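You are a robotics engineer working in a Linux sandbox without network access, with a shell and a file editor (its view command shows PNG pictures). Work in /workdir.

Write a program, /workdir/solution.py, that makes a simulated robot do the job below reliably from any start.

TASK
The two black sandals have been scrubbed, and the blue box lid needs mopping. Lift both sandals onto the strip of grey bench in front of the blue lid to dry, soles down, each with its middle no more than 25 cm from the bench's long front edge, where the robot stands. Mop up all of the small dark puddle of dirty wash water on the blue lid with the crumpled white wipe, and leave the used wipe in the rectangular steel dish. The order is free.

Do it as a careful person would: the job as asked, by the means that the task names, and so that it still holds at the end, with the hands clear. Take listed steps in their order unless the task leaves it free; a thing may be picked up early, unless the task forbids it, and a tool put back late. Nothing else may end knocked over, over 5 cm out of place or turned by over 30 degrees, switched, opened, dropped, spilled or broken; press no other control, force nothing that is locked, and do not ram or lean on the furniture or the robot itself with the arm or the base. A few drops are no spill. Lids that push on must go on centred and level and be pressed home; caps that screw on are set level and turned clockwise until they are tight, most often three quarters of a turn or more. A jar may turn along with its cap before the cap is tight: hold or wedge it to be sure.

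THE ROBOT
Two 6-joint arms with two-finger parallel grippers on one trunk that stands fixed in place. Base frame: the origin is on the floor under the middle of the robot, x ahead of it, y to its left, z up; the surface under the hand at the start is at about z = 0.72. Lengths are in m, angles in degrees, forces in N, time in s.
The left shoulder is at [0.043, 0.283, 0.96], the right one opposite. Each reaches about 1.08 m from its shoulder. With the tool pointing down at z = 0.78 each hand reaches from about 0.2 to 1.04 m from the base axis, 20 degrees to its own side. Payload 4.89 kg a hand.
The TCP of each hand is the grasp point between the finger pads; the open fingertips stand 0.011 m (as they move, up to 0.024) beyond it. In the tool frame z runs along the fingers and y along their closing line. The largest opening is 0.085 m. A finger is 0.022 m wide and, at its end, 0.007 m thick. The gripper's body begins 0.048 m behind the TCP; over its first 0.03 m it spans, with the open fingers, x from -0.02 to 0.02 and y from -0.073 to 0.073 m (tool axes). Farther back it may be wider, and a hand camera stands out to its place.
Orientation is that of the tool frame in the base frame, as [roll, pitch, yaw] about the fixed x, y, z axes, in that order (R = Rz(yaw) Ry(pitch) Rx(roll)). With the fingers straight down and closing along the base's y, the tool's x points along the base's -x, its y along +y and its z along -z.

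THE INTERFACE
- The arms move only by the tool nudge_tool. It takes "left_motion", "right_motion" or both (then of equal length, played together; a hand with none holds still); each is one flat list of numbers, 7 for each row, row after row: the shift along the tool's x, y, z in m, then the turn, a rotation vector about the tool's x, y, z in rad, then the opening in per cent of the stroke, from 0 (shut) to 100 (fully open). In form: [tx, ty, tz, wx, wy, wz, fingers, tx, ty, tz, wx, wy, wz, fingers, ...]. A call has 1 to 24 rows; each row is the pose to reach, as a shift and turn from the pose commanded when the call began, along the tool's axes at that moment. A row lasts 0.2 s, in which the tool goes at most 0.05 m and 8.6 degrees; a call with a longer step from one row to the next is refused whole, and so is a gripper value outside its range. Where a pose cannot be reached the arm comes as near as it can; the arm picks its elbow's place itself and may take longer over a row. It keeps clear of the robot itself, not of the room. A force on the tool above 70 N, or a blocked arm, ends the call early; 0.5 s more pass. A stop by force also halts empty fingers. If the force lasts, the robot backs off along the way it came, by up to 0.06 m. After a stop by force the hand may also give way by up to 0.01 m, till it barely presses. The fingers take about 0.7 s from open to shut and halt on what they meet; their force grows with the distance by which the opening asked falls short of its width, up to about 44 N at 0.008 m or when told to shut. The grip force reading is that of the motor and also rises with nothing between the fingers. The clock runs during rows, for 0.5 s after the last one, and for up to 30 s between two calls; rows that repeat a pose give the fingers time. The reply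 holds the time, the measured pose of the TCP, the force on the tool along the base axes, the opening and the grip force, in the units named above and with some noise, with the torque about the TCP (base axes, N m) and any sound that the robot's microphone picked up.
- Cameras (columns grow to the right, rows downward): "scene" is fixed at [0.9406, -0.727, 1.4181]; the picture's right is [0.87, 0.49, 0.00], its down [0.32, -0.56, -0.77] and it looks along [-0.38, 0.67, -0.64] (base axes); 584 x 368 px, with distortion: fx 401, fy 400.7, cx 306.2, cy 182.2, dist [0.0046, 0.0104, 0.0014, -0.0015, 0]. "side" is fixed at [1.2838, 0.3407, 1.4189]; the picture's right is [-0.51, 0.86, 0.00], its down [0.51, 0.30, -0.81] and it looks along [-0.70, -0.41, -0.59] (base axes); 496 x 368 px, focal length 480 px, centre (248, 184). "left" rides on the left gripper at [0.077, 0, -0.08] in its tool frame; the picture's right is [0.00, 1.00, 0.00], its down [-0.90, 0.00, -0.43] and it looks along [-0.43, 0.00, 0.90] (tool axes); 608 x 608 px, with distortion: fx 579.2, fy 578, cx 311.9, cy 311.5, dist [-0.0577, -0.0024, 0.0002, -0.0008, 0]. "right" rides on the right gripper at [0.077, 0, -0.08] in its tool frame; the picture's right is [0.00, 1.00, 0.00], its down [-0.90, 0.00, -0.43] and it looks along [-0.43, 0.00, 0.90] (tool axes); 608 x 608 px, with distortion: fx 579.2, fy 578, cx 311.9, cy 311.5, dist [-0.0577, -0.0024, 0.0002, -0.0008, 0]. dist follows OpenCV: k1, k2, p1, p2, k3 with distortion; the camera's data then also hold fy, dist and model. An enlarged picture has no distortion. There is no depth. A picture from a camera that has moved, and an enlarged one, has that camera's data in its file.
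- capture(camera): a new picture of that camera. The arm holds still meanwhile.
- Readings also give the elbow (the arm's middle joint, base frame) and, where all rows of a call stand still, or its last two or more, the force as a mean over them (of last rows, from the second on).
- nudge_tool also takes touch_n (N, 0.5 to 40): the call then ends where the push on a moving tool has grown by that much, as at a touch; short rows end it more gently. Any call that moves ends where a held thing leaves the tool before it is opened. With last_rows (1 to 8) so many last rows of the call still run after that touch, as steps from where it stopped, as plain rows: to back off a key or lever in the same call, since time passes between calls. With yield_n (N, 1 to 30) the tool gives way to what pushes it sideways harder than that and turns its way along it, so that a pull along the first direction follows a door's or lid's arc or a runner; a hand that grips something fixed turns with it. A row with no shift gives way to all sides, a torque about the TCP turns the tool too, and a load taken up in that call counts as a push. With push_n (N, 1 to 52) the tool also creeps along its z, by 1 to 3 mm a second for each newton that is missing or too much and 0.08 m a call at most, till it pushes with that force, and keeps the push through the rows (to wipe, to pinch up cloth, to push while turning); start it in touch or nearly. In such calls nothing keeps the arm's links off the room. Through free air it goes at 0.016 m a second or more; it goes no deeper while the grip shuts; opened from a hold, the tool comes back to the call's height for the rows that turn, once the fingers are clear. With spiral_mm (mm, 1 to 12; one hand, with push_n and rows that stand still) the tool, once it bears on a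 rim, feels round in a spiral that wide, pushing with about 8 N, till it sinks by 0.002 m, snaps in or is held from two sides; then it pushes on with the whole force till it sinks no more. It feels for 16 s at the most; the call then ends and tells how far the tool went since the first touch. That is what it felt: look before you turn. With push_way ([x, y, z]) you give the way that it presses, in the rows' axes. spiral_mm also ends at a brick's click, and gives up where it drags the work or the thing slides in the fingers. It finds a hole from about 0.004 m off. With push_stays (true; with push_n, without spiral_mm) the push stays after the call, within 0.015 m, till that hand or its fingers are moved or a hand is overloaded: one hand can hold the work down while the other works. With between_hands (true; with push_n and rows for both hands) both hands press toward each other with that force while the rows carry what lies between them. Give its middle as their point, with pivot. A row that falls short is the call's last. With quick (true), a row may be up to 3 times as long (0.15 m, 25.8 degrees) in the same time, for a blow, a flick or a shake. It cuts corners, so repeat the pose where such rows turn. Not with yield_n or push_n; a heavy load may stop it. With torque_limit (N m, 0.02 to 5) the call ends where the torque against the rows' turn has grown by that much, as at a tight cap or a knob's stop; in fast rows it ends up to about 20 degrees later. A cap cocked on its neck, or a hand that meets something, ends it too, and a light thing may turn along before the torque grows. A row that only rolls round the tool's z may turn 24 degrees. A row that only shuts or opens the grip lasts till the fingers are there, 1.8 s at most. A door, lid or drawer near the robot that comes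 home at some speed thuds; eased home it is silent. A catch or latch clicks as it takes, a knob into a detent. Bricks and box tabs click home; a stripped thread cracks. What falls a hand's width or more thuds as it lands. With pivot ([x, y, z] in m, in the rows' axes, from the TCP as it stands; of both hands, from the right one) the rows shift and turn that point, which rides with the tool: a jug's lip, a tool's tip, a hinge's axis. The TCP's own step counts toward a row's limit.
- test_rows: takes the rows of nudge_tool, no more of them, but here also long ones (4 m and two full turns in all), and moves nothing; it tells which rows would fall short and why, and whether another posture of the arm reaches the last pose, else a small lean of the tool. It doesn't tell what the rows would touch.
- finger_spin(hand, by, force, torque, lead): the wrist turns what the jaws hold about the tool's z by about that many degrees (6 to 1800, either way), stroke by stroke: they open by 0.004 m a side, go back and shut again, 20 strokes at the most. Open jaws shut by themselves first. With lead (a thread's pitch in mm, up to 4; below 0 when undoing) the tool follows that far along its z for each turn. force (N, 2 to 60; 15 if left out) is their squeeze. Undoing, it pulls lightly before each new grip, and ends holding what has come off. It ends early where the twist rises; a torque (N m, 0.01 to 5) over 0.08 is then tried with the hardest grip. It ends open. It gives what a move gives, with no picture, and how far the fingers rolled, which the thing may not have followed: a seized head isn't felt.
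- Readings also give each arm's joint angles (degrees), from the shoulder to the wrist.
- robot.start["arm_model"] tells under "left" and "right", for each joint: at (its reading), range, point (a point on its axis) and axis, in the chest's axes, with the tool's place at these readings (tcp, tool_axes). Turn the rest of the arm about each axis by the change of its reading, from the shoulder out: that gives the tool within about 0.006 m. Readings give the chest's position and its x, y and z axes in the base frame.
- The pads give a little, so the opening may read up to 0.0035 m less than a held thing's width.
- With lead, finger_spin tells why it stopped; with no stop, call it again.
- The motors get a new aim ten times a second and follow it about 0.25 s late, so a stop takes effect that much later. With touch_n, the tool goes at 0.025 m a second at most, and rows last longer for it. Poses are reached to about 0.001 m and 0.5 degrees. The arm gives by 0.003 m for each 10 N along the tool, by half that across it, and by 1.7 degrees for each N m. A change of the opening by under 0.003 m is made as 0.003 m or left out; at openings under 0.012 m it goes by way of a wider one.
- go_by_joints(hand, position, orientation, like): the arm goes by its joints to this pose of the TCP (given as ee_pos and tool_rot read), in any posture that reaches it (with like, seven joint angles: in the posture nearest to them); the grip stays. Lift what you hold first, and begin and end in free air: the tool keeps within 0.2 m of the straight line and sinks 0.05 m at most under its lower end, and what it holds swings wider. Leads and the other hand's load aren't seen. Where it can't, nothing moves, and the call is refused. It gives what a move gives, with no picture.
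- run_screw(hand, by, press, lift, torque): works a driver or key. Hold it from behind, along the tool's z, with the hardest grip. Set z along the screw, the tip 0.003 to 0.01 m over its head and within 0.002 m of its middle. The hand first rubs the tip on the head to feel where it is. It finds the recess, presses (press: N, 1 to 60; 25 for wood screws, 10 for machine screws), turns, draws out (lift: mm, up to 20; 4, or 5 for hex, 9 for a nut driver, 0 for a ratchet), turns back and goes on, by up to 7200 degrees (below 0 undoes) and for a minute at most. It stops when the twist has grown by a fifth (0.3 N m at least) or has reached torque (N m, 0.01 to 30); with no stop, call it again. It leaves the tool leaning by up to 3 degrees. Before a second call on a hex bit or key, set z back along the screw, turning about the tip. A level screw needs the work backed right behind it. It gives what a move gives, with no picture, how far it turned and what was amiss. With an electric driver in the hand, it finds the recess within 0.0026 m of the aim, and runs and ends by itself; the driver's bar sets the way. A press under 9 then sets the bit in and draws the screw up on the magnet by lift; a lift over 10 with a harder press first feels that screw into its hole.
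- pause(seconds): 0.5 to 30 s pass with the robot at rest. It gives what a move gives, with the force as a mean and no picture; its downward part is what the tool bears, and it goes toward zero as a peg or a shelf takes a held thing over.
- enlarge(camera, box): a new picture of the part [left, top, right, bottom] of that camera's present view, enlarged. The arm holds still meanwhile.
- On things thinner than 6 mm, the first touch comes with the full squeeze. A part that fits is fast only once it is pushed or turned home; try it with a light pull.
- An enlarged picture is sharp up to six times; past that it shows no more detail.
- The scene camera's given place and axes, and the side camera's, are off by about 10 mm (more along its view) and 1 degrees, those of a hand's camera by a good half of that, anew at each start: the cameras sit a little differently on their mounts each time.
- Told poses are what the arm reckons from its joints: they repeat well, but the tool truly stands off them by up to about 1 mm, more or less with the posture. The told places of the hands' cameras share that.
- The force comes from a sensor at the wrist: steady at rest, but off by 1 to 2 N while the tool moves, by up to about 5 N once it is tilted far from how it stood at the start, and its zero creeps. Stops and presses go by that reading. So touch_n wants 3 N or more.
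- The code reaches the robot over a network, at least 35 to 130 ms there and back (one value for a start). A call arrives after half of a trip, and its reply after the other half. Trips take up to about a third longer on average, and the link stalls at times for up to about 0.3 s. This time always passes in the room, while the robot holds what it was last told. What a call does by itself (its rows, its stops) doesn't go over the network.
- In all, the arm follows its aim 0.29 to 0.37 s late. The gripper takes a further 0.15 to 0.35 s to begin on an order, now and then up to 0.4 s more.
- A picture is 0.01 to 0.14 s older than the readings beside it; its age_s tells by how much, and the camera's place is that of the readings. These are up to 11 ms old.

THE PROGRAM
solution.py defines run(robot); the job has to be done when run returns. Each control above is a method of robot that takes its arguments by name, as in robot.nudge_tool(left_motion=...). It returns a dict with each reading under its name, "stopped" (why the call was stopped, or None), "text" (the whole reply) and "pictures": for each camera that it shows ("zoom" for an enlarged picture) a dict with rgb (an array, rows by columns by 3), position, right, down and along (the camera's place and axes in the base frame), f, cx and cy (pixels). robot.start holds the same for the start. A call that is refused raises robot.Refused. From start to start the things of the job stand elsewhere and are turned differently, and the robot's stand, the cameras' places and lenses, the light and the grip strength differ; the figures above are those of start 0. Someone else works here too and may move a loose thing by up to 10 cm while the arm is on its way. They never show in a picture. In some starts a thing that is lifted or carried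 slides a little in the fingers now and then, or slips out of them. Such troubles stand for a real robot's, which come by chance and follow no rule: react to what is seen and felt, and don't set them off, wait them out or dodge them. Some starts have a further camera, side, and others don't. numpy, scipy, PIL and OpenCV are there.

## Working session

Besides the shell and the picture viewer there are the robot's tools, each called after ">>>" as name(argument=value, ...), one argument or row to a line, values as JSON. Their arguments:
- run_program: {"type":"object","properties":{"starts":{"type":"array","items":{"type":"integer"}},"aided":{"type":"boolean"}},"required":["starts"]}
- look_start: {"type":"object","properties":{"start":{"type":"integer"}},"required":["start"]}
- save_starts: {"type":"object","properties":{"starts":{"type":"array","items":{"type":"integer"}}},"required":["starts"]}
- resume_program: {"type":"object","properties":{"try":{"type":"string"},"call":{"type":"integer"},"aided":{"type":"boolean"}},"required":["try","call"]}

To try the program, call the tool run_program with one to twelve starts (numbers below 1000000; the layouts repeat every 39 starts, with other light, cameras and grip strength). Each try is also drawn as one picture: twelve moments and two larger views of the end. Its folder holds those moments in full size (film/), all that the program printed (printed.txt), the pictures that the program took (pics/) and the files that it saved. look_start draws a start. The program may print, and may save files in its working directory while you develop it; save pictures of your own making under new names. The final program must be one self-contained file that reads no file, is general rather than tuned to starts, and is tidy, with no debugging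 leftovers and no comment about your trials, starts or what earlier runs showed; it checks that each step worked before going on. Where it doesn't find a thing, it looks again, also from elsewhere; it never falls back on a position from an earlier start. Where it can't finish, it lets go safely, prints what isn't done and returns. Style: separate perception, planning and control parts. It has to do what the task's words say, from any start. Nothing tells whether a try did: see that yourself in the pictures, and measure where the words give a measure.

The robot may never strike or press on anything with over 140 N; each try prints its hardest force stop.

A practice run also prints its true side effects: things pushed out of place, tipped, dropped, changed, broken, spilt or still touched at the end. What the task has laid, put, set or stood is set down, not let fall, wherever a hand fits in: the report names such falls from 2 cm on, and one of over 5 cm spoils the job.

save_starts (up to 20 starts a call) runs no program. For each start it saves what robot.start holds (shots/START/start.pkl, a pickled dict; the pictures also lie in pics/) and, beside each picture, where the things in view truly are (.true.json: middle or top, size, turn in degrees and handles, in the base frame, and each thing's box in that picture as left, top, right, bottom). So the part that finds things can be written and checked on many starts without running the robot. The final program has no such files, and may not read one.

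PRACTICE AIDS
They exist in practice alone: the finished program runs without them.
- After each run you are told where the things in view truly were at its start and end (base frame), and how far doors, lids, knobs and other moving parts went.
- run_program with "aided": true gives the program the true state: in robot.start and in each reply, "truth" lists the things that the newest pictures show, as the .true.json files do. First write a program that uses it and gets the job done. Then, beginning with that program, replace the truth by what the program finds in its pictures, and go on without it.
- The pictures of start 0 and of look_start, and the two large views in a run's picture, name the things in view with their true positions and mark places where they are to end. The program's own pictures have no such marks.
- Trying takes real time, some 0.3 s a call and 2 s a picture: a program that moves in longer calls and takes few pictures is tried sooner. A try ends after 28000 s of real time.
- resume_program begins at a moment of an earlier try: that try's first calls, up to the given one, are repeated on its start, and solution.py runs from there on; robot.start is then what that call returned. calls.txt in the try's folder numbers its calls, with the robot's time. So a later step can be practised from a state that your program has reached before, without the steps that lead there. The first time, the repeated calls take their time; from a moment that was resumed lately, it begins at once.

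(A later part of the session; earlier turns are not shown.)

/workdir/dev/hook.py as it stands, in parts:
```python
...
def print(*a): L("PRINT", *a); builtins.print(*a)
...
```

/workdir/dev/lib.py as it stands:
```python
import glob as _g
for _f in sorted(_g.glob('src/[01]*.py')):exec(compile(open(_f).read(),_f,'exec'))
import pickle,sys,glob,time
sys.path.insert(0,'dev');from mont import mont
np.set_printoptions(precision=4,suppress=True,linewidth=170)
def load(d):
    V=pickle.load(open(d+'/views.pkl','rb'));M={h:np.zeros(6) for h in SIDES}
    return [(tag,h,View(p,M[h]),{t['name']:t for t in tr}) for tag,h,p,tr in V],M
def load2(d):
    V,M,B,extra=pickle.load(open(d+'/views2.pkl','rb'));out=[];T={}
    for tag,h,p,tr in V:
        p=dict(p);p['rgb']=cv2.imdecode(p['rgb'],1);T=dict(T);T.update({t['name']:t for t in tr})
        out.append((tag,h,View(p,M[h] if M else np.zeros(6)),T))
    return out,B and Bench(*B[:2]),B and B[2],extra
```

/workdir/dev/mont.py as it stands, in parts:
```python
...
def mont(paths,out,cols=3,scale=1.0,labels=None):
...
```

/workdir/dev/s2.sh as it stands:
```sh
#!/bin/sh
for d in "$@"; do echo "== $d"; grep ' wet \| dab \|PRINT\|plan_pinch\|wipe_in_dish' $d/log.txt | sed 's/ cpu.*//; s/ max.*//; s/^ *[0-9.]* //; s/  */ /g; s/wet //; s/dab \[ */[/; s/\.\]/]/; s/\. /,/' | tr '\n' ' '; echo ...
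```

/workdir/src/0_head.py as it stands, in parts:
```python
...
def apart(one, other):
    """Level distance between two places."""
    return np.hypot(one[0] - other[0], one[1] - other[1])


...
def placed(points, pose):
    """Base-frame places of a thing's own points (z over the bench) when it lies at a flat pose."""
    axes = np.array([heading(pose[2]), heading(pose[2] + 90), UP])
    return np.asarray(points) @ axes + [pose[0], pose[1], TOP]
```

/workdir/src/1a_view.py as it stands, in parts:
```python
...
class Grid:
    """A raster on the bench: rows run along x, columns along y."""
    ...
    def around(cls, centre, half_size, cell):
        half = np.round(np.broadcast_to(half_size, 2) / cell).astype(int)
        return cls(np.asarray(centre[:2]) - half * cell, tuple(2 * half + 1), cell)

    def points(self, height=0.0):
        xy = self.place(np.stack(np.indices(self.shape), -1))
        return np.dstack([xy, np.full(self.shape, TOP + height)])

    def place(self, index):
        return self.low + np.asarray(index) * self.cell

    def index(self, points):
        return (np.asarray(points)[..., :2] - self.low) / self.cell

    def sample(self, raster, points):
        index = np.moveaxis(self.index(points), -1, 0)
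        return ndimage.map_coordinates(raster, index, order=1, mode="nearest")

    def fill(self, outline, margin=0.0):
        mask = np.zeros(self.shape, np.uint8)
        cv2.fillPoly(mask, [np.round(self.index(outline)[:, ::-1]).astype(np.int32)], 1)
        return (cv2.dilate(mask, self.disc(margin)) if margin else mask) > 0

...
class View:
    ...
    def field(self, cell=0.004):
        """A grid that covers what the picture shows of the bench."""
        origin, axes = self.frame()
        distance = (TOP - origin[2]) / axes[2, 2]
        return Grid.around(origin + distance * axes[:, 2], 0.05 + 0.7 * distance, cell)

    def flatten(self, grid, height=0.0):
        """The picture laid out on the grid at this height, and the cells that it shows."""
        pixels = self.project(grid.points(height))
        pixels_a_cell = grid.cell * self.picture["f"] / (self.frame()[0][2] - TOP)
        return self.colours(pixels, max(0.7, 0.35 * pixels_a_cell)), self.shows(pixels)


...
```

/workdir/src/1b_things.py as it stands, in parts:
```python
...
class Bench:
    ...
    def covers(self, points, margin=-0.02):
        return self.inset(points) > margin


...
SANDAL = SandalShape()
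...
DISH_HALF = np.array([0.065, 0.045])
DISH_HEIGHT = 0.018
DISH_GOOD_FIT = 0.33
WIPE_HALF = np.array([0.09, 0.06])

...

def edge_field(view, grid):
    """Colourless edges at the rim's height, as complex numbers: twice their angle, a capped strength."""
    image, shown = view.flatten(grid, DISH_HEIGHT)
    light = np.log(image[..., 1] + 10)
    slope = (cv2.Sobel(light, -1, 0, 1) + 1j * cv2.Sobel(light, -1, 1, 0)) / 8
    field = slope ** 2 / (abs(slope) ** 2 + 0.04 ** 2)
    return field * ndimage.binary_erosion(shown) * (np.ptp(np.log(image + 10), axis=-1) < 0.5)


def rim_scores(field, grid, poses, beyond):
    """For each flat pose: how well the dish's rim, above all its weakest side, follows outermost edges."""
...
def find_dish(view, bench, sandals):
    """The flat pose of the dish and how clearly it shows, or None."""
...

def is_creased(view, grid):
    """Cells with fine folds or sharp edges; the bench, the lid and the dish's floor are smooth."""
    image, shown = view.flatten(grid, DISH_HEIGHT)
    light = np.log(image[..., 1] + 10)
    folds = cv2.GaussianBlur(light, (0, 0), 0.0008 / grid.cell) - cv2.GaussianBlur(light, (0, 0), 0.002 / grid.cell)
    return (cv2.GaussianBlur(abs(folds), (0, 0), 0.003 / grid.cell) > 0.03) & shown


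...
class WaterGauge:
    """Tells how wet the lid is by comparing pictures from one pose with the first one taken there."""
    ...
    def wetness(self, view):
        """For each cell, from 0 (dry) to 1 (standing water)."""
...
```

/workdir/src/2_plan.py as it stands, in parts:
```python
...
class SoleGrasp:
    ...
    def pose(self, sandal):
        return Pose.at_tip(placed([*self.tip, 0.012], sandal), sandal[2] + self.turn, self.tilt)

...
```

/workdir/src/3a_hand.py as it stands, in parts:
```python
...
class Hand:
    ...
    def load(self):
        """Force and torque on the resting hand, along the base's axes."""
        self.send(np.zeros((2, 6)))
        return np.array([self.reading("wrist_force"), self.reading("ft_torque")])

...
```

View /workdir/view/a.png

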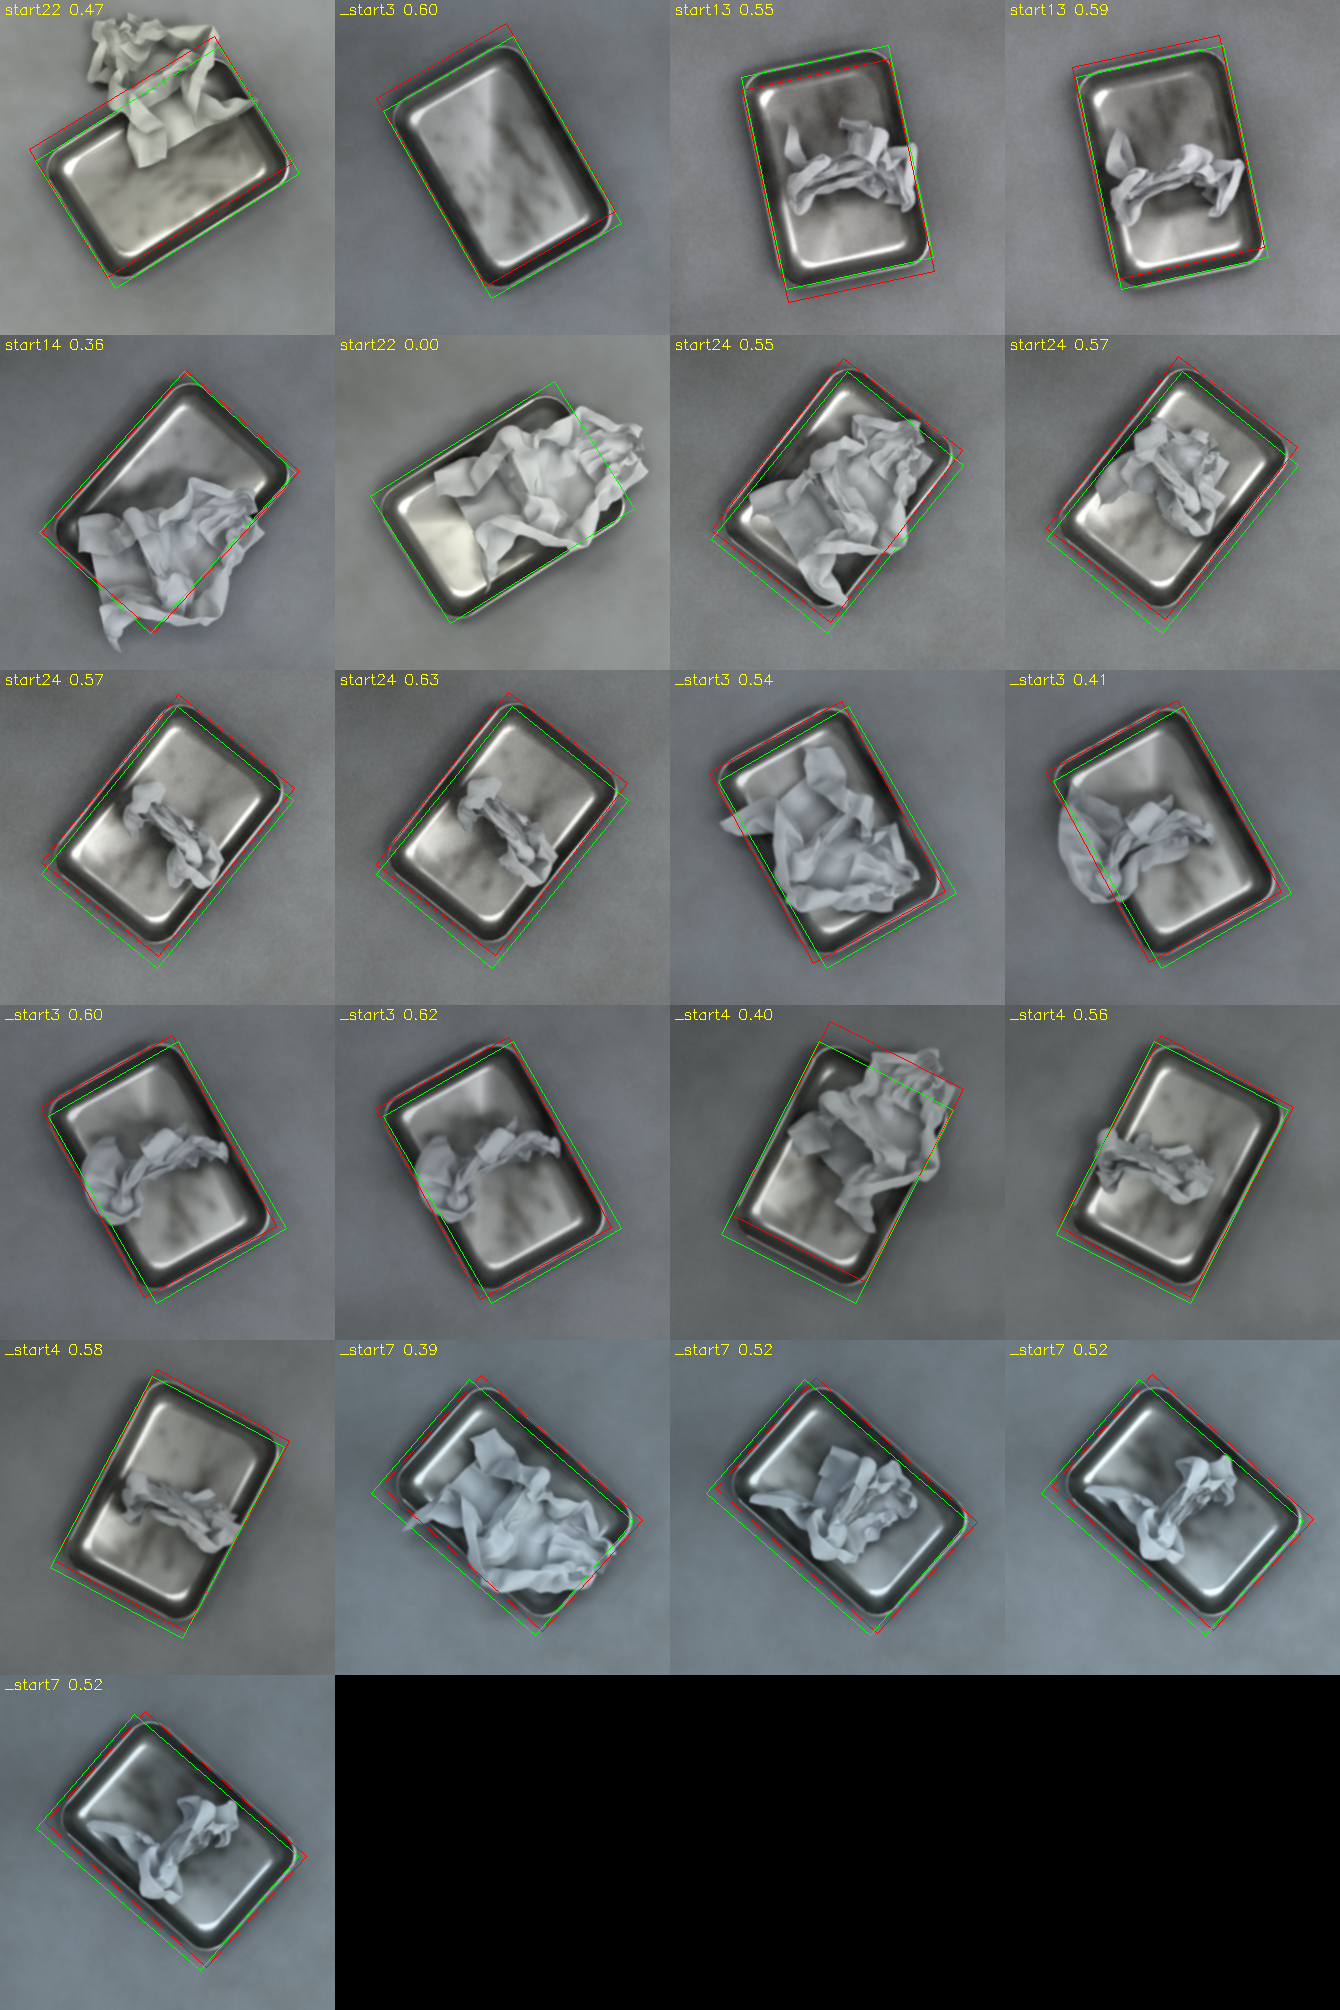

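```bash
cd /workdir; cat > dev/v10.py <<'E'
exec(open('dev/lib.py').read())
S=[]
for d in sorted(glob.glob('runs/031_*')):
    V,bench,cl,ex=load2(d)
    S+=[(d,x) for x in V if x[0].startswith('look/close_views/inspect_dish')][:1]
for d in ['runs/032_start13','runs/032_start1']:
    V,_,cl,ex=load2(d)
    S+=[(d,x) for x in V[2:3]]
o=np.arange(-.013,.0061,.001);print((o*1e3).round().astype(int))
for (d,(tag,h,v,T)) in S:
    t=T['steel dish for used swabs'];pose=np.r_[t['centre'][:2],t['yaw']]
    g=Grid.around(pose,.1,.0004);light=np.log(v.flatten(g,DISH_HEIGHT)[0][...,1]+10);print(d)
    for n in (1,1j,-1,-1j):
        line=n*(1+1j*np.linspace(-.6,.6,20));line=line.real*DISH_HALF[0]+1j*line.imag*DISH_HALF[1]
        P=(line[None]+n*o[:,None])*np.exp(1j*np.radians(pose[2]))
        p=np.median(g.sample(light,np.stack([pose[0]+P.real,pose[1]+P.imag],-1)),axis=1);print((10*(p-p[-1])).round().astype(int))
E
python3 dev/v10.py
```

```text
[-13 -12 -11 -10  -9  -8  -7  -6  -5  -4  -3  -2  -1   0   1   2   3   4   5   6]
runs/031_start22
[ 5  3  1 -2 -3 -5 -6 -7 -7 -7 -8 -6 -1 -1 -2 -2 -1 -1  0  0]
[ 8  8  7  2 -3 -5 -6 -7 -7 -7 -8 -7  1  4 -1 -2 -2 -1  0  0]
[-3 -4 -4 -4 -5 -6 -7 -7 -7 -8 -8 -4  0 -1 -1 -1 -1  0  0  0]
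[ 9 10  8  5  3  1 -1 -1 -1 -1  0  5  5 -2 -3 -2 -2 -1 -1  0]
runs/031_start3
[ 8 10  9  7  4  3  1  0  0  0  1  1  4  5  0 -2 -2 -1 -1  0]
[ 4  3  1 -2 -3 -4 -6 -7 -7 -7 -8 -6 -1  0 -2 -2 -1 -1  0  0]
[ 7  6  1 -3 -6 -8 -9 -9 -9 -9 -8 -2  3  0 -2 -2 -1 -1  0  0]
[ -1  -2  -4  -5  -5  -6  -7  -8 -10 -10 -10  -7  -1   0  -1  -1  -1   0   0   0]
runs/032_start13
[ 6  8  9  9  6  2  0 -2 -3 -4 -4 -4 -4 -3  3  3  0 -1  0  0]
[ 0 -2 -3 -4 -4 -5 -5 -6 -7 -8 -9 -8 -3  1  0 -1 -1  0  0  0]
[ 3  3  2  1  0 -1 -3 -4 -5 -5 -5 -5 -1  3  0 -3 -2 -2 -1  0]
[ 6  6  7  6  5  6  5  4  5  5  4  3  1  2  3  0 -1 -1  0  0]
runs/032_start1
[ 0 -1 -2 -2 -3 -3 -4 -5 -6 -6 -6 -6 -4  0 -1 -1 -1  0  0  0]
[ 3  3  2  1 -1 -2 -3 -4 -4 -4 -3  0  4 -1 -3 -3 -2 -2 -1  0]
[ 4  3  2  0 -2 -4 -5 -6 -6 -6 -5 -4  1 -1 -3 -3 -2 -1  0  0]
[  7   8   7   3   1  -2  -4  -5  -7  -8 -10  -9  -2   4   1  -2  -2  -1  -1   0]
```

```bash
cd /workdir; cat > dev/v11.py <<'E'
exec(open('dev/lib.py').read())
def ridge_field(view, grid, c):
    image, shown = view.flatten(grid, DISH_HEIGHT)
    light = np.log(image[..., 1] + 10)
    xx, xy, yy = (ndimage.gaussian_filter(light, 1.0, order=order) for order in ((2, 0), (1, 1), (0, 2)))
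    bend = (yy - xx - 2j * xy) * (xx + yy < 0)
    return bend / np.hypot(abs(bend), c) * shown * (np.ptp(np.log(image + 10), axis=-1) < 0.5)
def fit_dish(view, guess, c):
    grid = Grid.around(guess, 0.12, 0.0008)
    shifts = np.arange(-0.02, 0.0201, 0.001)
    poses = guess + np.array(list(itertools.product(shifts, shifts, np.arange(-9, 9.1, 1.5))))
    scores = rim_scores(ndimage.gaussian_filter(ridge_field(view, grid,c), 0.7), grid, poses, 0.004)
    return poses[scores.argmax()], scores.max()
S=[]
for d in sorted(glob.glob('runs/031_*')):
    V,bench,cl,ex=load2(d)
    S+=[(d,x) for x in V if x[0].startswith('look/close_views/inspect_dish')]
for d in sorted(glob.glob('runs/032_*')):
    V,_,cl,ex=load2(d)
    S+=[(d,x) for x in V]
rng=np.random.default_rng(0)
for (d,(tag,h,v,T)) in S:
    t=T['steel dish for used swabs'];pose=np.r_[t['centre'][:2],t['yaw']];gs=pose+rng.uniform(-1,1,3)*[.01,.01,5]
    print(d[-7:],*['c%.2f q%.2f e%s'%(c,f[1],((f[0]-pose)*[1e3,1e3,1]).round().astype(int)) for c in(.04,.1) for f in [fit_dish(v,gs,c)]])
E
time python3 dev/v11.py
```

```text
start22 c0.04 q0.75 e[1 0 0] c0.10 q0.64 e[1 0 0]
start22 c0.04 q0.54 e[0 0 0] c0.10 q0.47 e[0 0 0]
_start3 c0.04 q0.69 e[0 0 0] c0.10 q0.58 e[0 0 0]
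_start3 c0.04 q0.54 e[ 0 -1  0] c0.10 q0.45 e[ 0 -1  0]
_start1 c0.04 q0.49 e[1 0 1] c0.10 q0.39 e[ 1  0 -1]
_start1 c0.04 q0.59 e[ 1 -1  0] c0.10 q0.49 e[ 1 -1  0]
_start1 c0.04 q0.53 e[0 0 1] c0.10 q0.45 e[0 0 0]
_start1 c0.04 q0.54 e[0 0 0] c0.10 q0.46 e[0 0 0]
start13 c0.04 q0.29 e[-8 -2 -3] c0.10 q0.20 e[-8 -2 -3]
start13 c0.04 q0.29 e[-8 -3 -1] c0.10 q0.22 e[1 0 3]
start13 c0.04 q0.31 e[-8 -2  2] c0.10 q0.22 e[-9 -1  1]
start13 c0.04 q0.30 e[-9 -2  3] c0.10 q0.21 e[-9 -2  3]
start14 c0.04 q0.37 e[0 3 0] c0.10 q0.31 e[0 3 0]
start14 c0.04 q0.66 e[0 2 0] c0.10 q0.53 e[0 2 0]
start14 c0.04 q0.63 e[0 3 0] c0.10 q0.51 e[0 3 0]
start14 c0.04 q0.60 e[0 3 0] c0.10 q0.51 e[0 3 0]
start22 c0.04 q0.39 e[3 0 0] c0.10 q0.34 e[3 0 0]
start22 c0.04 q0.58 e[3 1 0] c0.10 q0.47 e[3 1 0]
start22 c0.04 q0.62 e[3 0 0] c0.10 q0.50 e[3 0 0]
start22 c0.04 q0.63 e[3 1 0] c0.10 q0.52 e[3 1 0]
start24 c0.04 q0.63 e[-9  0  0] c0.10 q0.54 e[-9  0  0]
start24 c0.04 q0.70 e[-8  1  0] c0.10 q0.58 e[-8  1  0]
start24 c0.04 q0.74 e[-8  1  0] c0.10 q0.62 e[-8  1  0]
start24 c0.04 q0.75 e[-9  1  0] c0.10 q0.63 e[-9  1  0]
_start3 c0.04 q0.33 e[-4 -6 -3] c0.10 q0.26 e[-4 -6 -3]
_start3 c0.04 q0.31 e[-12  -9   0] c0.10 q0.24 e[-3 -5 -3]
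_start3 c0.04 q0.36 e[ 5  0 -2] c0.10 q0.28 e[-4 -5 -3]
_start3 c0.04 q0.42 e[-12  -9  -2] c0.10 q0.30 e[-3 -4 -3]
_start4 c0.04 q0.39 e[-15   8  -1] c0.10 q0.34 e[-4  3 -1]
_start4 c0.04 q0.69 e[-4  2 -1] c0.10 q0.56 e[-4  2 -1]
_start4 c0.04 q0.66 e[-4  2  0] c0.10 q0.55 e[-4  2  0]
_start4 c0.04 q0.65 e[-4  4  0] c0.10 q0.53 e[-4  4  0]
_start7 c0.04 q0.39 e[-3  7 -2] c0.10 q0.31 e[-3  7 -2]
_start7 c0.04 q0.43 e[-4  8 -1] c0.10 q0.35 e[-4  8 -1]
_start7 c0.04 q0.47 e[-4  6 -1] c0.10 q0.40 e[-4  6 -1]
_start7 c0.04 q0.48 e[-4  7  0] c0.10 q0.42 e[-4  7 -2]
real	0m11.221s
user	0m10.949s
sys	0m0.451s
```

```bash
cd /workdir; cat > dev/fd.py <<'E'
def fit_dish(view, guess):
    grid = Grid.around(guess, 0.12, 0.0008)
    light = ndimage.gaussian_filter(np.log(view.flatten(grid, DISH_HEIGHT)[0][..., 1] + 10), 0.7)
    shifts = np.arange(-0.02, 0.0201, 0.001)
    poses = guess + np.array(list(itertools.product(shifts, shifts, np.arange(-9, 9.1, 1.5))))
    turn = np.exp(1j * np.radians(poses[:, 2:]))
    def at(normal,outset):
        line = normal * (1 + 1j * np.linspace(-0.7, 0.7, 10))
        line = (line.real * DISH_HALF[0] + 1j * line.imag * DISH_HALF[1] + normal * outset) * turn
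        return grid.sample(light, np.stack([poses[:, :1] + line.real, poses[:, 1:2] + line.imag], -1))
    sides=[]
    for n in (1,1j,-1,-1j):
        wall,rim,out=at(n,-.004),at(n,-.0004),at(n,.0025)
        sides.append((np.clip(rim-wall,0,.5)+np.clip(rim-out,-.1,.25)).mean(axis=1))
    scores=np.sort(sides,axis=0).T@[.25,.25,.25,.25]
    return poses[scores.argmax()], scores.max()
E
cat > dev/v11.py <<'E'
exec(open('dev/lib.py').read());exec(open('dev/fd.py').read())
S=[]
for d in sorted(glob.glob('runs/031_*')):
    V,bench,cl,ex=load2(d)
    S+=[(d,x) for x in V if x[0].startswith('look/close_views/inspect_dish')]
for d in sorted(glob.glob('runs/032_*')):
    V,_,cl,ex=load2(d)
    S+=[(d,x) for x in V]
rng=np.random.default_rng(0);last=None
for (d,(tag,h,v,T)) in S:
    t=T['steel dish for used swabs'];pose=np.r_[t['centre'][:2],t['yaw']];gs=pose+rng.uniform(-1,1,3)*[.01,.01,5]
    f=fit_dish(v,gs)
    if d!=last:print('\n',d[-7:],end=' ')
    last=d;print('q%.2f e%s'%(f[1],((f[0]-pose)*[1e3,1e3,1]).round().astype(int)),end=' ')
print()
for d in sorted(glob.glob('runs/028_*')):
    V,bench,cl,ex=load2(d);print(d[-7:],end=' ')
    t=V[-1][3]['steel dish for used swabs'];pose=np.r_[t['centre'][:2],t['yaw']]
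    sand=[np.r_[x['centre'][:2],x['yaw'],0] for n,x in V[7][3].items() if 'sandal' in n]
    for tag,h,v,T in V[:8]:
        f=find_dish(v,bench,sand)
        if f:g=fit_dish(v,f[0]);print('[%.2f %d|%.2f %d]'%(f[1],1e3*apart(f[0],pose),g[1],1e3*apart(g[0],pose)),end=' ')
    print()
E
time python3 dev/v11.py
```

```text
 start22 q0.62 e[1 0 0] q0.51 e[0 0 0] 
 _start3 q0.58 e[0 0 0] q0.56 e[0 0 0] 
 _start1 q0.58 e[1 1 1] q0.64 e[ 1 -1  0] q0.62 e[1 0 0] q0.62 e[0 0 0] 
 start13 q0.43 e[ 0 -1  0] q0.41 e[ 0 -1  0] q0.39 e[1 0 1] q0.39 e[1 0 1] 
 start14 q0.44 e[0 3 0] q0.56 e[0 2 0] q0.60 e[0 3 0] q0.63 e[0 3 0] 
 start22 q0.49 e[3 0 0] q0.59 e[3 1 0] q0.59 e[3 0 0] q0.62 e[3 1 0] 
 start24 q0.54 e[-9  1  0] q0.60 e[-8  1  0] q0.58 e[-8  1  0] q0.62 e[-9  1  0] 
 _start3 q0.51 e[-3 -6 -2] q0.53 e[-3 -5 -1] q0.52 e[-3 -6  0] q0.49 e[-3 -5 -2] 
 _start4 q0.50 e[-5  3 -1] q0.60 e[-4  3 -1] q0.56 e[-4  3  0] q0.56 e[-5  4  0] 
 _start7 q0.40 e[-3  8 -1] q0.39 e[-5  7 -1] q0.43 e[-4  7 -1] q0.41 e[-4  8  0] 
_start0 [0.50 745|0.32 744] [0.21 566|0.13 565] [0.55 1|0.62 1] [0.32 13|0.30 0] 
start12 [0.50 988|0.32 987] [0.61 2|0.65 0] 
start16 [0.29 802|0.23 809] [0.64 0|0.63 0] [0.21 12|0.23 7] 
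start17 [0.20 734|0.17 730] [0.26 831|0.25 829] [0.27 601|0.15 598] [0.57 1|0.51 1] [0.37 1|0.43 0] 
start21 [0.43 640|0.31 637] [0.54 1|0.60 2] [0.59 0|0.57 2] 
start22 [0.34 858|0.24 857] [0.26 864|0.28 872] [0.27 1|0.54 0] [0.54 1|0.60 1] [0.21 362|0.26 372] 
start25 [0.35 813|0.21 811] [0.22 829|0.21 827] [0.21 625|0.18 625] [0.61 2|0.65 1] [0.62 3|0.56 1] 
_start3 [0.34 719|0.23 726] [0.63 2|0.58 0] [0.21 413|0.12 412] 
_start8 [0.37 768|0.22 767] [0.20 722|0.12 721] [0.22 753|0.20 752] [0.40 12|0.43 17] [0.52 2|0.51 0] 
_start9 [0.51 760|0.33 758] [0.54 1|0.54 1] [0.49 3|0.60 1] 
real	0m39.136s
user	0m37.986s
sys	0m1.089s
```

```bash
cd /workdir; python3 - <<'E'
p='src/1b_things.py';s=open(p).read()
old=s[s.index("def edge_field("):s.index("def is_creased(")]
new='''def along_rim(raster, grid, poses, outset):
    """For each of the dish's four sides and each flat pose: the raster along a line this far outside the rim."""
    lines = RIM_NORMALS * (1 + 1j * np.linspace(-0.7, 0.7, 10))
    lines = lines.real * DISH_HALF[0] + 1j * lines.imag * DISH_HALF[1] + RIM_NORMALS * outset
    lines = lines * np.exp(1j * np.radians(poses[:, 2:]))
    return grid.sample(raster, np.stack([poses[:, :1] + lines.real, poses[:, 1:2] + lines.imag], -1))


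def fit_dish(view, guess):
    """The flat pose near the guess where a bright rim round a dark wall shows best, and how clearly."""
    grid = Grid.around(guess, 0.12, 0.0008)
    light = ndimage.gaussian_filter(np.log(view.flatten(grid, DISH_HEIGHT)[0][..., 1] + 10), 0.7)
    shifts = np.arange(-0.02, 0.0201, 0.001)
    poses = guess + np.array(list(itertools.product(shifts, shifts, np.arange(-9, 9.1, 1.5))))
    wall, rim, outside = (along_rim(light, grid, poses, outset) for outset in (-0.004, -0.0004, 0.0025))
    scores = (np.clip(rim - wall, 0, 0.5) + np.clip(rim - outside, -0.1, 0.25)).mean(axis=(0, 2))
    return poses[scores.argmax()], scores.max()


def outline_scores(edges, grid, poses):
    """For each flat pose: how well the rim, above all its weakest side, follows outermost edges."""
    normals = RIM_NORMALS * np.exp(1j * np.radians(poses[:, 2:]))
    rim, beyond = ((along_rim(edges, grid, poses, outset) * np.conj(normals) ** 2).real.mean(axis=2)
                   for outset in (-0.001, 0.009))
    return np.sort(rim - 0.5 * np.maximum(beyond, 0), axis=0).T @ [0.4, 0.3, 0.15, 0.15]


def find_dishes(view, bench, sandals):
    """Flat pose and clarity of each thing in this view that looks like the dish."""
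    grid = view.field()
    image, shown = view.flatten(grid, DISH_HEIGHT)
    colour = np.log(image + 10)
    slope = (cv2.Sobel(colour[..., 1], -1, 0, 1) + 1j * cv2.Sobel(colour[..., 1], -1, 1, 0)) / 8
    edges = slope ** 2 / (abs(slope) ** 2 + 0.04 ** 2)      # twice an edge's angle, and a capped strength
    edges = ndimage.gaussian_filter(edges * ndimage.binary_erosion(shown) * (np.ptp(colour, axis=-1) < 0.5), 0.7)
    likely = (ndimage.uniform_filter(abs(edges), round(0.15 / grid.cell)) > 0.06) & bench.covers(grid.points())
    for sandal in sandals:
        likely &= ~grid.fill(placed(SANDAL.outline, sandal), 0.035)
    places = grid.place(np.argwhere(likely[::2, ::2]) * 2)
    if not len(places):
        return []
    poses = np.array([[x, y, yaw] for x, y in places for yaw in range(0, 180, 9)])
    scores = np.concatenate([outline_scores(edges, grid, part) for part in np.array_split(poses, 12)])
    fits = []
    while len(fits) < 3 and scores.max() > 0.1:
        guess = poses[scores.argmax()]
        fits.append(fit_dish(view, guess))
        scores[apart(poses.T, guess) < 0.04] = 0
    return [fit for fit in fits if fit[1] > DISH_GOOD_FIT]


'''
s=s.replace(old,new).replace("DISH_GOOD_FIT = 0.33\n","DISH_GOOD_FIT = 0.35\nRIM_NORMALS = np.array([1, 1j, -1, -1j])[:, None, None]      # flat vectors as complex numbers\n")
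open(p,'w').write(s)
E
cat > dev/v11.py <<'E'
exec(open('dev/lib.py').read())
for d in sys.argv[1:]:
    V,bench,cl,ex=load2(d);print(d[-7:],end=' ')
    t=V[-1][3]['steel dish for used swabs'];pose=np.r_[t['centre'][:2],t['yaw']]
    sand=[np.r_[x['centre'][:2],x['yaw'],0] for n,x in V[7][3].items() if 'sandal' in n];t0=time.time()
    for tag,h,v,T in V[:8]:
        for g in find_dishes(v,bench,sand):print('[%.2f %d]'%(g[1],1e3*apart(g[0],pose)),end=' ')
    print('%.1fs'%(time.time()-t0))
E
time python3 dev/v11.py runs/028_* runs/019_start{2,17}; ls runs/*/views.pkl | tr '\n' ' '
```

```text
_start0 [0.62 1] 4.8s
start12 [0.65 0] 4.5s
start16 [0.63 0] 4.8s
start17 [0.51 1] [0.43 0] 4.7s
start21 [0.60 2] [0.57 2] 4.8s
start22 [0.54 0] [0.60 1] 4.7s
start25 [0.65 1] [0.56 1] 4.8s
_start3 [0.58 0] 4.7s
_start8 [0.43 17] [0.51 0] [0.47 0] 5.0s
_start9 [0.54 1] [0.60 1] 4.9s
_start2 runs/003_start0/views.pkl runs/018_start0/views.pkl runs/018_start12/views.pkl runs/018_start17/views.pkl runs/018_start19/views.pkl runs/018_start21/views.pkl runs/018_start25/views.pkl runs/018_start3/views.pkl runs/018_start8/views.pkl Traceback (most recent call last):
  File "/workdir/dev/v11.py", line 5, in <module>
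    sand=[np.r_[x['centre'][:2],x['yaw'],0] for n,x in V[7][3].items() if 'sandal' in n];t0=time.time()
                                                       ~^^^
IndexError: list index out of range

real	0m50.972s
user	0m49.628s
sys	0m0.697s
```

```bash
cd /workdir; dev/s2.sh runs/031_start3 runs/031_start22 | cut -c1-900; cat > dev/v12.py <<'E'
exec(open('dev/lib.py').read())
ims=[];lab=[]
for d in sys.argv[1:]:
    V,bench,cl,ex=load2(d);puddle=ex[0][2];g=Grid.around(puddle,.085,.001)
    G=[(v,WaterGauge(v,g,bench.lid)) for tag,h,v,T in V if tag.startswith('__init__')]
    W=[v for tag,h,v,T in V if tag.startswith('wetness')]
    for i,v in list(enumerate(W))[:14]:
        ga=min(G,key=lambda x:np.linalg.norm(x[0].picture['position']-v.picture['position']))[1]
        w=ga.wetness(v);im=v.flatten(g)[0][...,::-1].clip(0,255).astype(np.uint8)
        m=np.dstack([(w>0)*255,w*255,~ga.usable*90]).astype(np.uint8)
        ims.append(np.vstack([im,m]));lab.append('%d: %.0f'%(i,w.sum()))
mont(ims,'view/a.png',7,1.2,lab)
E
python3 dev/v12.py runs/031_start3 runs/031_start22
```

```text
== runs/031_start3
plan_pinch [Pose(position=([ 0.8048, -0.2974, 0.788 ]), yaw=np.float64(-4.8737868916973355), tilt=0.0), 100]  1804 [-3,-1] 1589 [-30,5] 1183 [-11,32] 959 [-35,31] 641 [-18,23] 438 [-34,39] 408 [-14,27] 292 [-2,35] 238 [-24,16] 110 [22,-6] 18 [15,-3] 12 [-41,2] 0 0 wipe_in_dish True  PRINT Done: both sandals on the strip. PRINT Done: the puddle mopped up. PRINT Done: the wipe in the dish. 
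== runs/031_start22
plan_pinch [Pose(position=([ 0.8052, -0.346 , 0.788 ]), yaw=np.float64(-4.64984249258751), tilt=0.0), 100]  1806 [1,-3] 1516 [-24,-4] 1061 [-37,-10] 937 [-44,-16] 685 [-63,-31] 581 [-28,8] 481 [-17,-28] 275 [21,-8] 70 [7,12] 28 [-76,-53] 17 [-74,-26] 15 [-76,-49] 12 [-75,-45] 20 [-77,-53] 11 [-78,-32] 13 [-79,-27] 8 [-80,-68] 5 [-76,-42] 15 [-77,-63] 16 [-73,-61] 3 [-73,-30] 7 [-81,-70] 15 [-73,-46] 3 [-74,-38] 15 [-72,-47] 18 [-79,-62] 18 [-72,-47] 15 [-79,-27] 15 [-74,-59] 10 [-80,-63] 4 [-81,-37] 15 [-76,-63] 15 [-77,-34] 14 [-79,-27] 12 [-80,16] 16 [-81,29] 14 [-79,-26] 14 [-79,15] 13 [-79,-25] 17 [-73,-54] 3 [-79,-30] 22 [-74,-48] 17 [-72,-29] 22 [-72,65] 21 [-72,9] 14 [-72,1] 18 [-72,-25] 21 [-71,-42] 21 [-72,18] 15 [-73,66] 13 [-73,45] 14 [-71,-56] 22 [-73,28] 20 [-72,38] 16 [-71,-2] 18 [-72,81] 20 [-72,20] 23 [-70,-60] 16 [-70,-38] 19 [-70,-49] 27 wipe_in_dish True  PRINT Done: b
```

View /workdir/view/a.png

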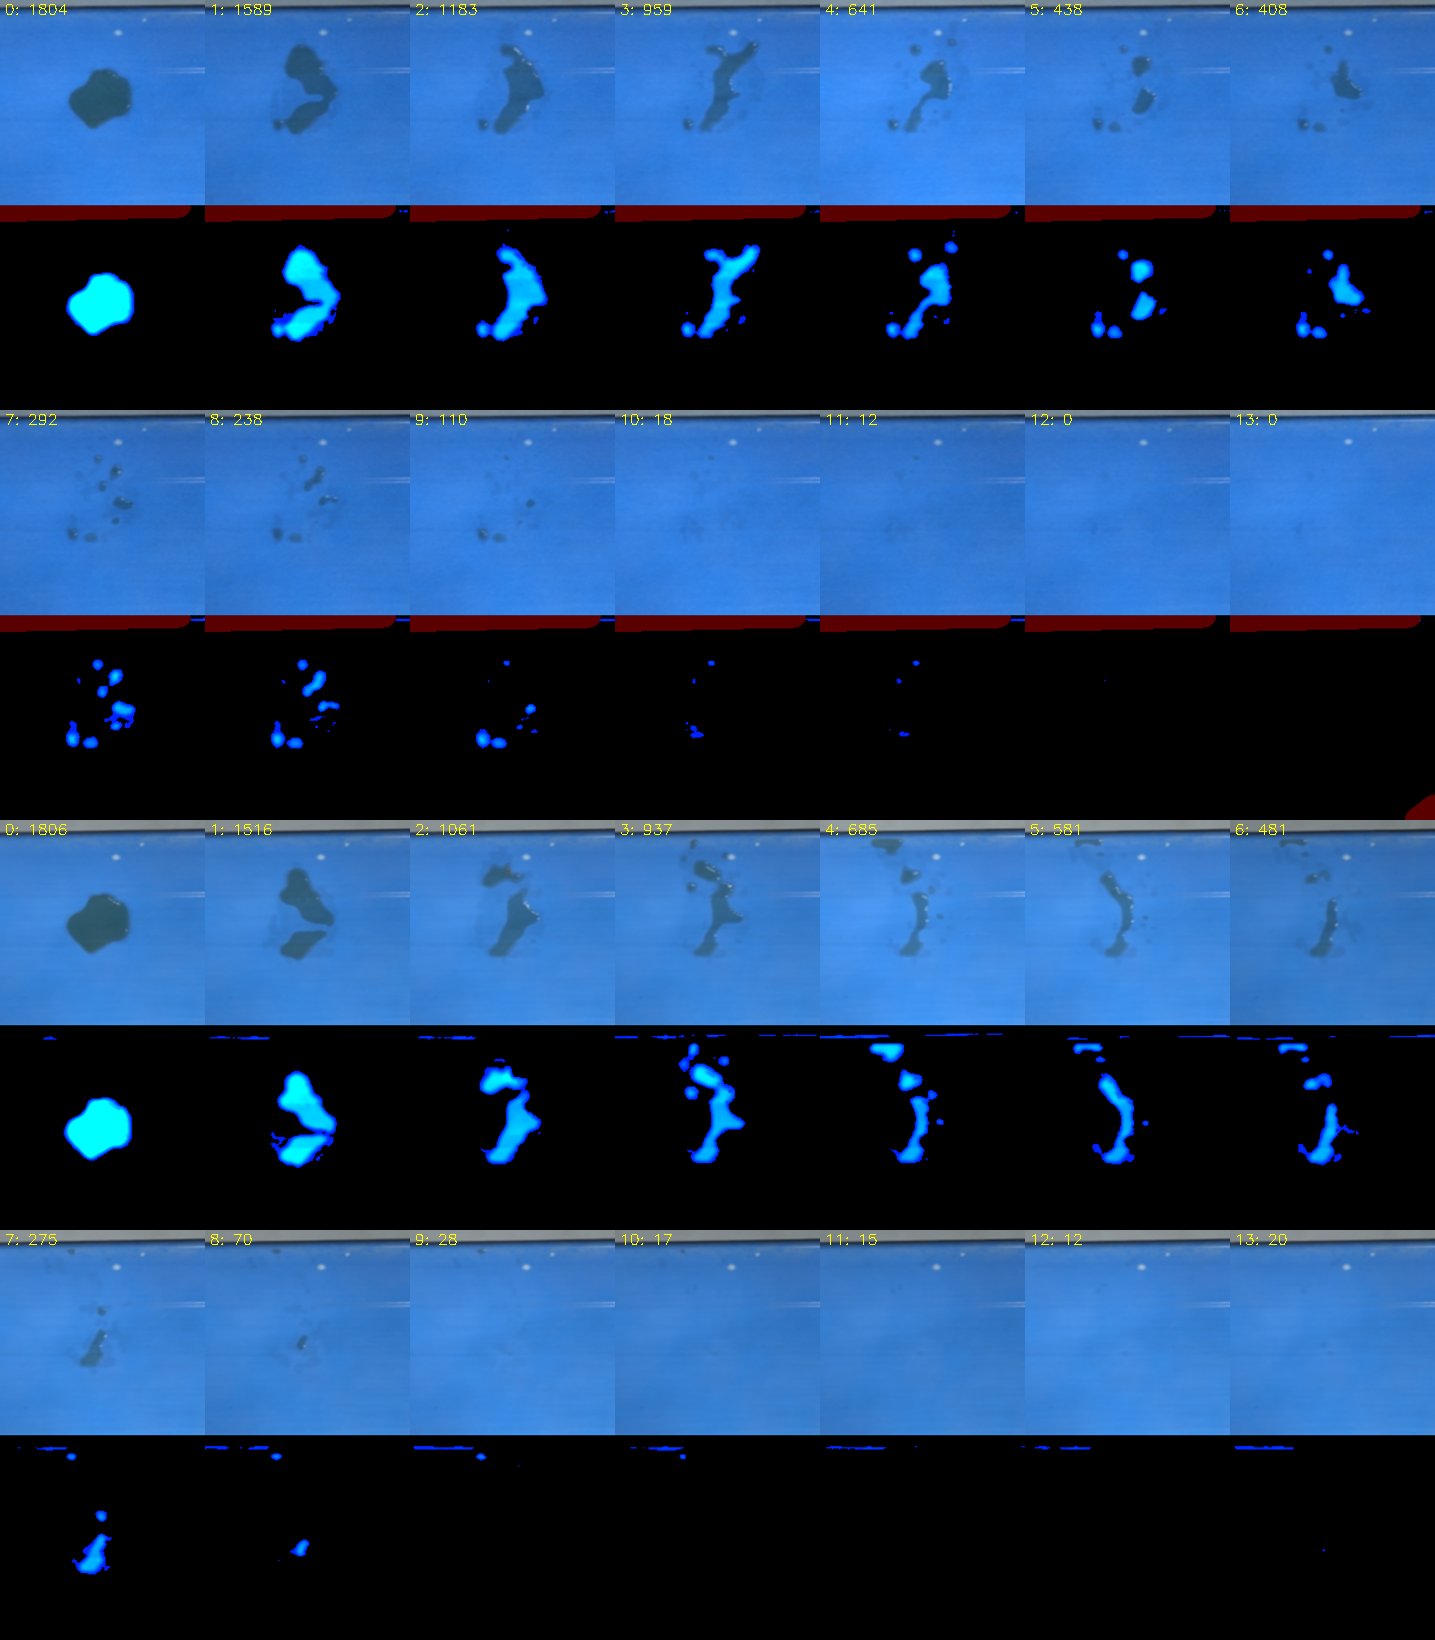

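```bash
cd /workdir; grep -h repinch runs/032_*/log.txt | sed 's/  */ /g' | sort -k2 | cut -c1-90; grep -h '^i0' runs/032_*/log.txt | cut -c1-200
```

```text
 repinch op100 off[ 0. -10.] w2.8 (1,1 z63) dish [0. 0. 0.]
 repinch op100 off[ 0. -10.] w3.6 (1,11 z66) dish [ 3. -1. 0.]
 repinch op100 off[ 0. -10.] w4.5 (2,0 z61) dish [0. 0. 0.]
 repinch op100 off[-10. 0.] w3.3 (0,3 z65) dish [0. 0. 0.]
 repinch op100 off[-10. 0.] w3.5 (11,5 z66) dish [ 5. -12. 0.]
 repinch op100 off[-10. 0.] w3.6 (8,9 z65) dish [ 6. -3. -1.]
 repinch op100 off[0. 0.] w3.2 (1,10 z64) dish [-1. -1. 0.]
 repinch op100 off[0. 0.] w3.8 (-5,-3 z65) dish [-1. 5. 0.]
 repinch op100 off[0. 0.] w4.0 (-1,-3 z66) dish [1. 0. 0.]
 repinch op100 off[0. 0.] w4.0 (-5,-3 z64) dish [2. 3. 0.]
 repinch op100 off[0. 0.] w4.3 (3,-2 z64) dish [-1. -2. 0.]
 repinch op100 off[0. 0.] w4.4 (4,-4 z60) dish [0. 1. 0.]
 repinch op45 off[0. 0.] w2.5 (-12,-17 z51) dish [0. 0. 0.]
 repinch op70 off[ 10. -10.] w3.2 (20,-7 z55) dish [0. 0. 0.]
 repinch op70 off[ 10. -10.] w3.6 (-20,2 z57) dish [0. 0. 0.]
 repinch op70 off[0. 0.] w3.2 (-12,-8 z57) dish [0. 0. 0.]
 repinch op70 off[0. 0.] w3.2 (10,-6 z55) dish [0. 0. 0.]
 repinch op70 off[0. 0.] w3.3 (30,0 z67) dish [24. 13. 0.]
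 repinch op70 off[0. 0.] w3.5 (-14,-6 z64) dish [21. 5. 0.]
 repinch op70 off[0. 0.] w3.6 (-14,-4 z57) dish [0. 0. 0.]
 repinch op70 off[0. 0.] w3.7 (-3,-5 z67) dish [ 2. -1. 0.]
 repinch op70 off[0. 0.] w3.7 (3,14 z66) dish [0. 0. 0.]
 repinch op70 off[0. 0.] w4.0 (3,-10 z56) dish [0. 0. 0.]
 repinch op70 off[0. 0.] w4.4 (7,0 z62) dish [0. 0. 0.]
i0 op12 x0 w2.4 hang(5,-3 z54) h29(3,-2 z20) open(3,-2 z20) (3,-2 z32) (3,-2 z54) (2,-3 z83) (3,-2 z118) full(-11,-6 z23) dish [0. 0. 0.]
i0 op50 x2 w2.6 hang(3,0 z56) h29(3,0 z20) open(7,-1 z22) (5,0 z22) (5,0 z22) (5,0 z22) (5,0 z22) full(5,0 z22) dish [0. 0. 0.]
i0 op25 x1 w1.5 hang(4,-3 z54) h29(4,-3 z19) open(5,-3 z19) (4,-3 z34) (5,-3 z54) (4,-3 z83) (4,-3 z119) full(-22,-18 z31) dish [0. 0. 0.]
i0 op100 x0 w2.5 hang(-5,3 z55) h29(-3,4 z19) open(-26,1 z25) (-27,1 z27) (-27,1 z27) (-27,1 z27) (-27,1 z27) full(-27,1 z27) dish [0. 0. 0.]
i0 op50 x0 w2.4 hang(5,-3 z56) h28(4,-4 z20) open(7,-4 z21) (7,-5 z35) (2,-8 z22) (2,-8 z22) (2,-8 z22) full(2,-8 z22) dish [0. 0. 0.]
i0 op25 x0 w1.9 hang(-3,3 z54) h29(-4,1 z20) open(-7,1 z21) (-8,0 z25) (-8,0 z24) (-8,0 z24) (-8,0 z24) full(-8,0 z24) dish [0. 0. 0.]
i0 op25 x1 w2.4 hang(3,-2 z54) h29(3,-2 z20) open(4,-2 z20) (3,-1 z33) (3,-4 z53) (3,-2 z83) (3,-4 z118) full(29,-8 z30) dish [0. 0. 0.]
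i0 op50 x0 w2.3 hang(4,-2 z54) h29(3,-2 z19) open(6,-2 z21) (11,-3 z29) (10,-6 z27) (10,-6 z27) (10,-6 z27) full(10,-6 z27) dish [0. 0. 0.]
```

```bash
cd /workdir; grep 'wipes_in\|inspect_wipe' runs/031_*/log.txt | cut -c1-220; cat dev/layouts.py | head -30; ls shots | tr '\n' ' '; python3 - <<'E'
import json,glob,numpy as np
T={}
for f in glob.glob('/workdir/shots/3/pics/*.true.json'):
    j=json.load(open(f)); 
    for t in (j if isinstance(j,list) else j.get('things',[])): T[t['name']]=t
for n,t in T.items(): print(n,{k:v for k,v in t.items() if k in('centre','size','yaw','top')})
E
```

```text
runs/031_start22/log.txt: 217.4 wipes_in [[([ 0.8052, -0.346 , 85.3502]), np.float64(0.013392), np.True_]]  cpu 0.0
runs/031_start22/log.txt: 217.4 inspect_wipe [ 0.8052 -0.346  85.3502] ERR [ -3.8 -11. ] dyaw 85.4 tilt None z 0.731 cpu 0.1
runs/031_start22/log.txt: 219.3 wipes_in [[([ 0.8108, -0.3584, 74.8603]), np.float64(0.013488), np.False_]]  cpu 0.0
runs/031_start22/log.txt: 750.1 wipes_in []  cpu 0.0
runs/031_start3/log.txt: 266.6 wipes_in [[([ 0.8048, -0.2974, 85.1262]), np.float64(0.013472), np.True_]]  cpu 0.0
runs/031_start3/log.txt: 266.6 inspect_wipe [ 0.8048 -0.2974 85.1262] ERR [ -4.2 -12.4] dyaw 85.1 tilt None z 0.731 cpu 0.1
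runs/031_start3/log.txt: 269.1 wipes_in [[([ 0.811 , -0.3078, 73.955 ]), np.float64(0.014352), np.False_]]  cpu 0.0
runs/031_start3/log.txt: 417.2 wipes_in []  cpu 0.0
import json,glob,numpy as np
def layout(k):
    T={}
    for f in glob.glob('shots/%d/pics/*.true.json'%k):
        for x in json.load(open(f))['things']:T[x['name']]=x
    return T
if __name__=='__main__':
  for k in range(26):
    T=layout(k);o=np.array(T['bench front']['top'][:2])-[.378,.12]
    def p(n):
        t=T.get(n);return '   -   ' if t is None else '%.3f %.3f %4d'%(t['centre'][0],t['centre'][1],t.get('yaw',0))
    print('%2d'%k,o.round(2),'R',p('black right sandal'),'| L',p('black left sandal'),'| D',p('steel dish for used swabs'),'| W',p('white wipe'))
0 1 10 11 12 13 14 15 16 17 18 19 2 20 21 22 23 24 25 3 4 5 6 7 8 9 black right sandal {'centre': [0.766, 0.309, 0.76], 'size': [0.27, 0.108, 0.079], 'yaw': 136.0}
bench front {'top': [0.428, 0.22, 0.72], 'size': [1.28, 0.26], 'yaw': -90.0}
black left sandal {'centre': [0.98, -0.052, 0.76], 'size': [0.27, 0.108, 0.079], 'yaw': 128.0}
white wipe {'centre': [0.809, -0.285, 0.731]}
steel dish for used swabs {'centre': [0.515, -0.15, 0.729], 'size': [0.13, 0.09, 0.018], 'yaw': -150.0}
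pale blue toothbrush {'centre': [0.77, 0.5, 0.727], 'size': [0.177, 0.012, 0.015], 'yaw': 0.0}
yellow hand brush {'centre': [0.49, 0.6, 0.732], 'size': [0.155, 0.032, 0.024], 'yaw': -90.0}
cotton swab {'centre': [0.925, 0.44, 0.741], 'size': [0.073, 0.005, 0.005], 'yaw': -66.0}
```

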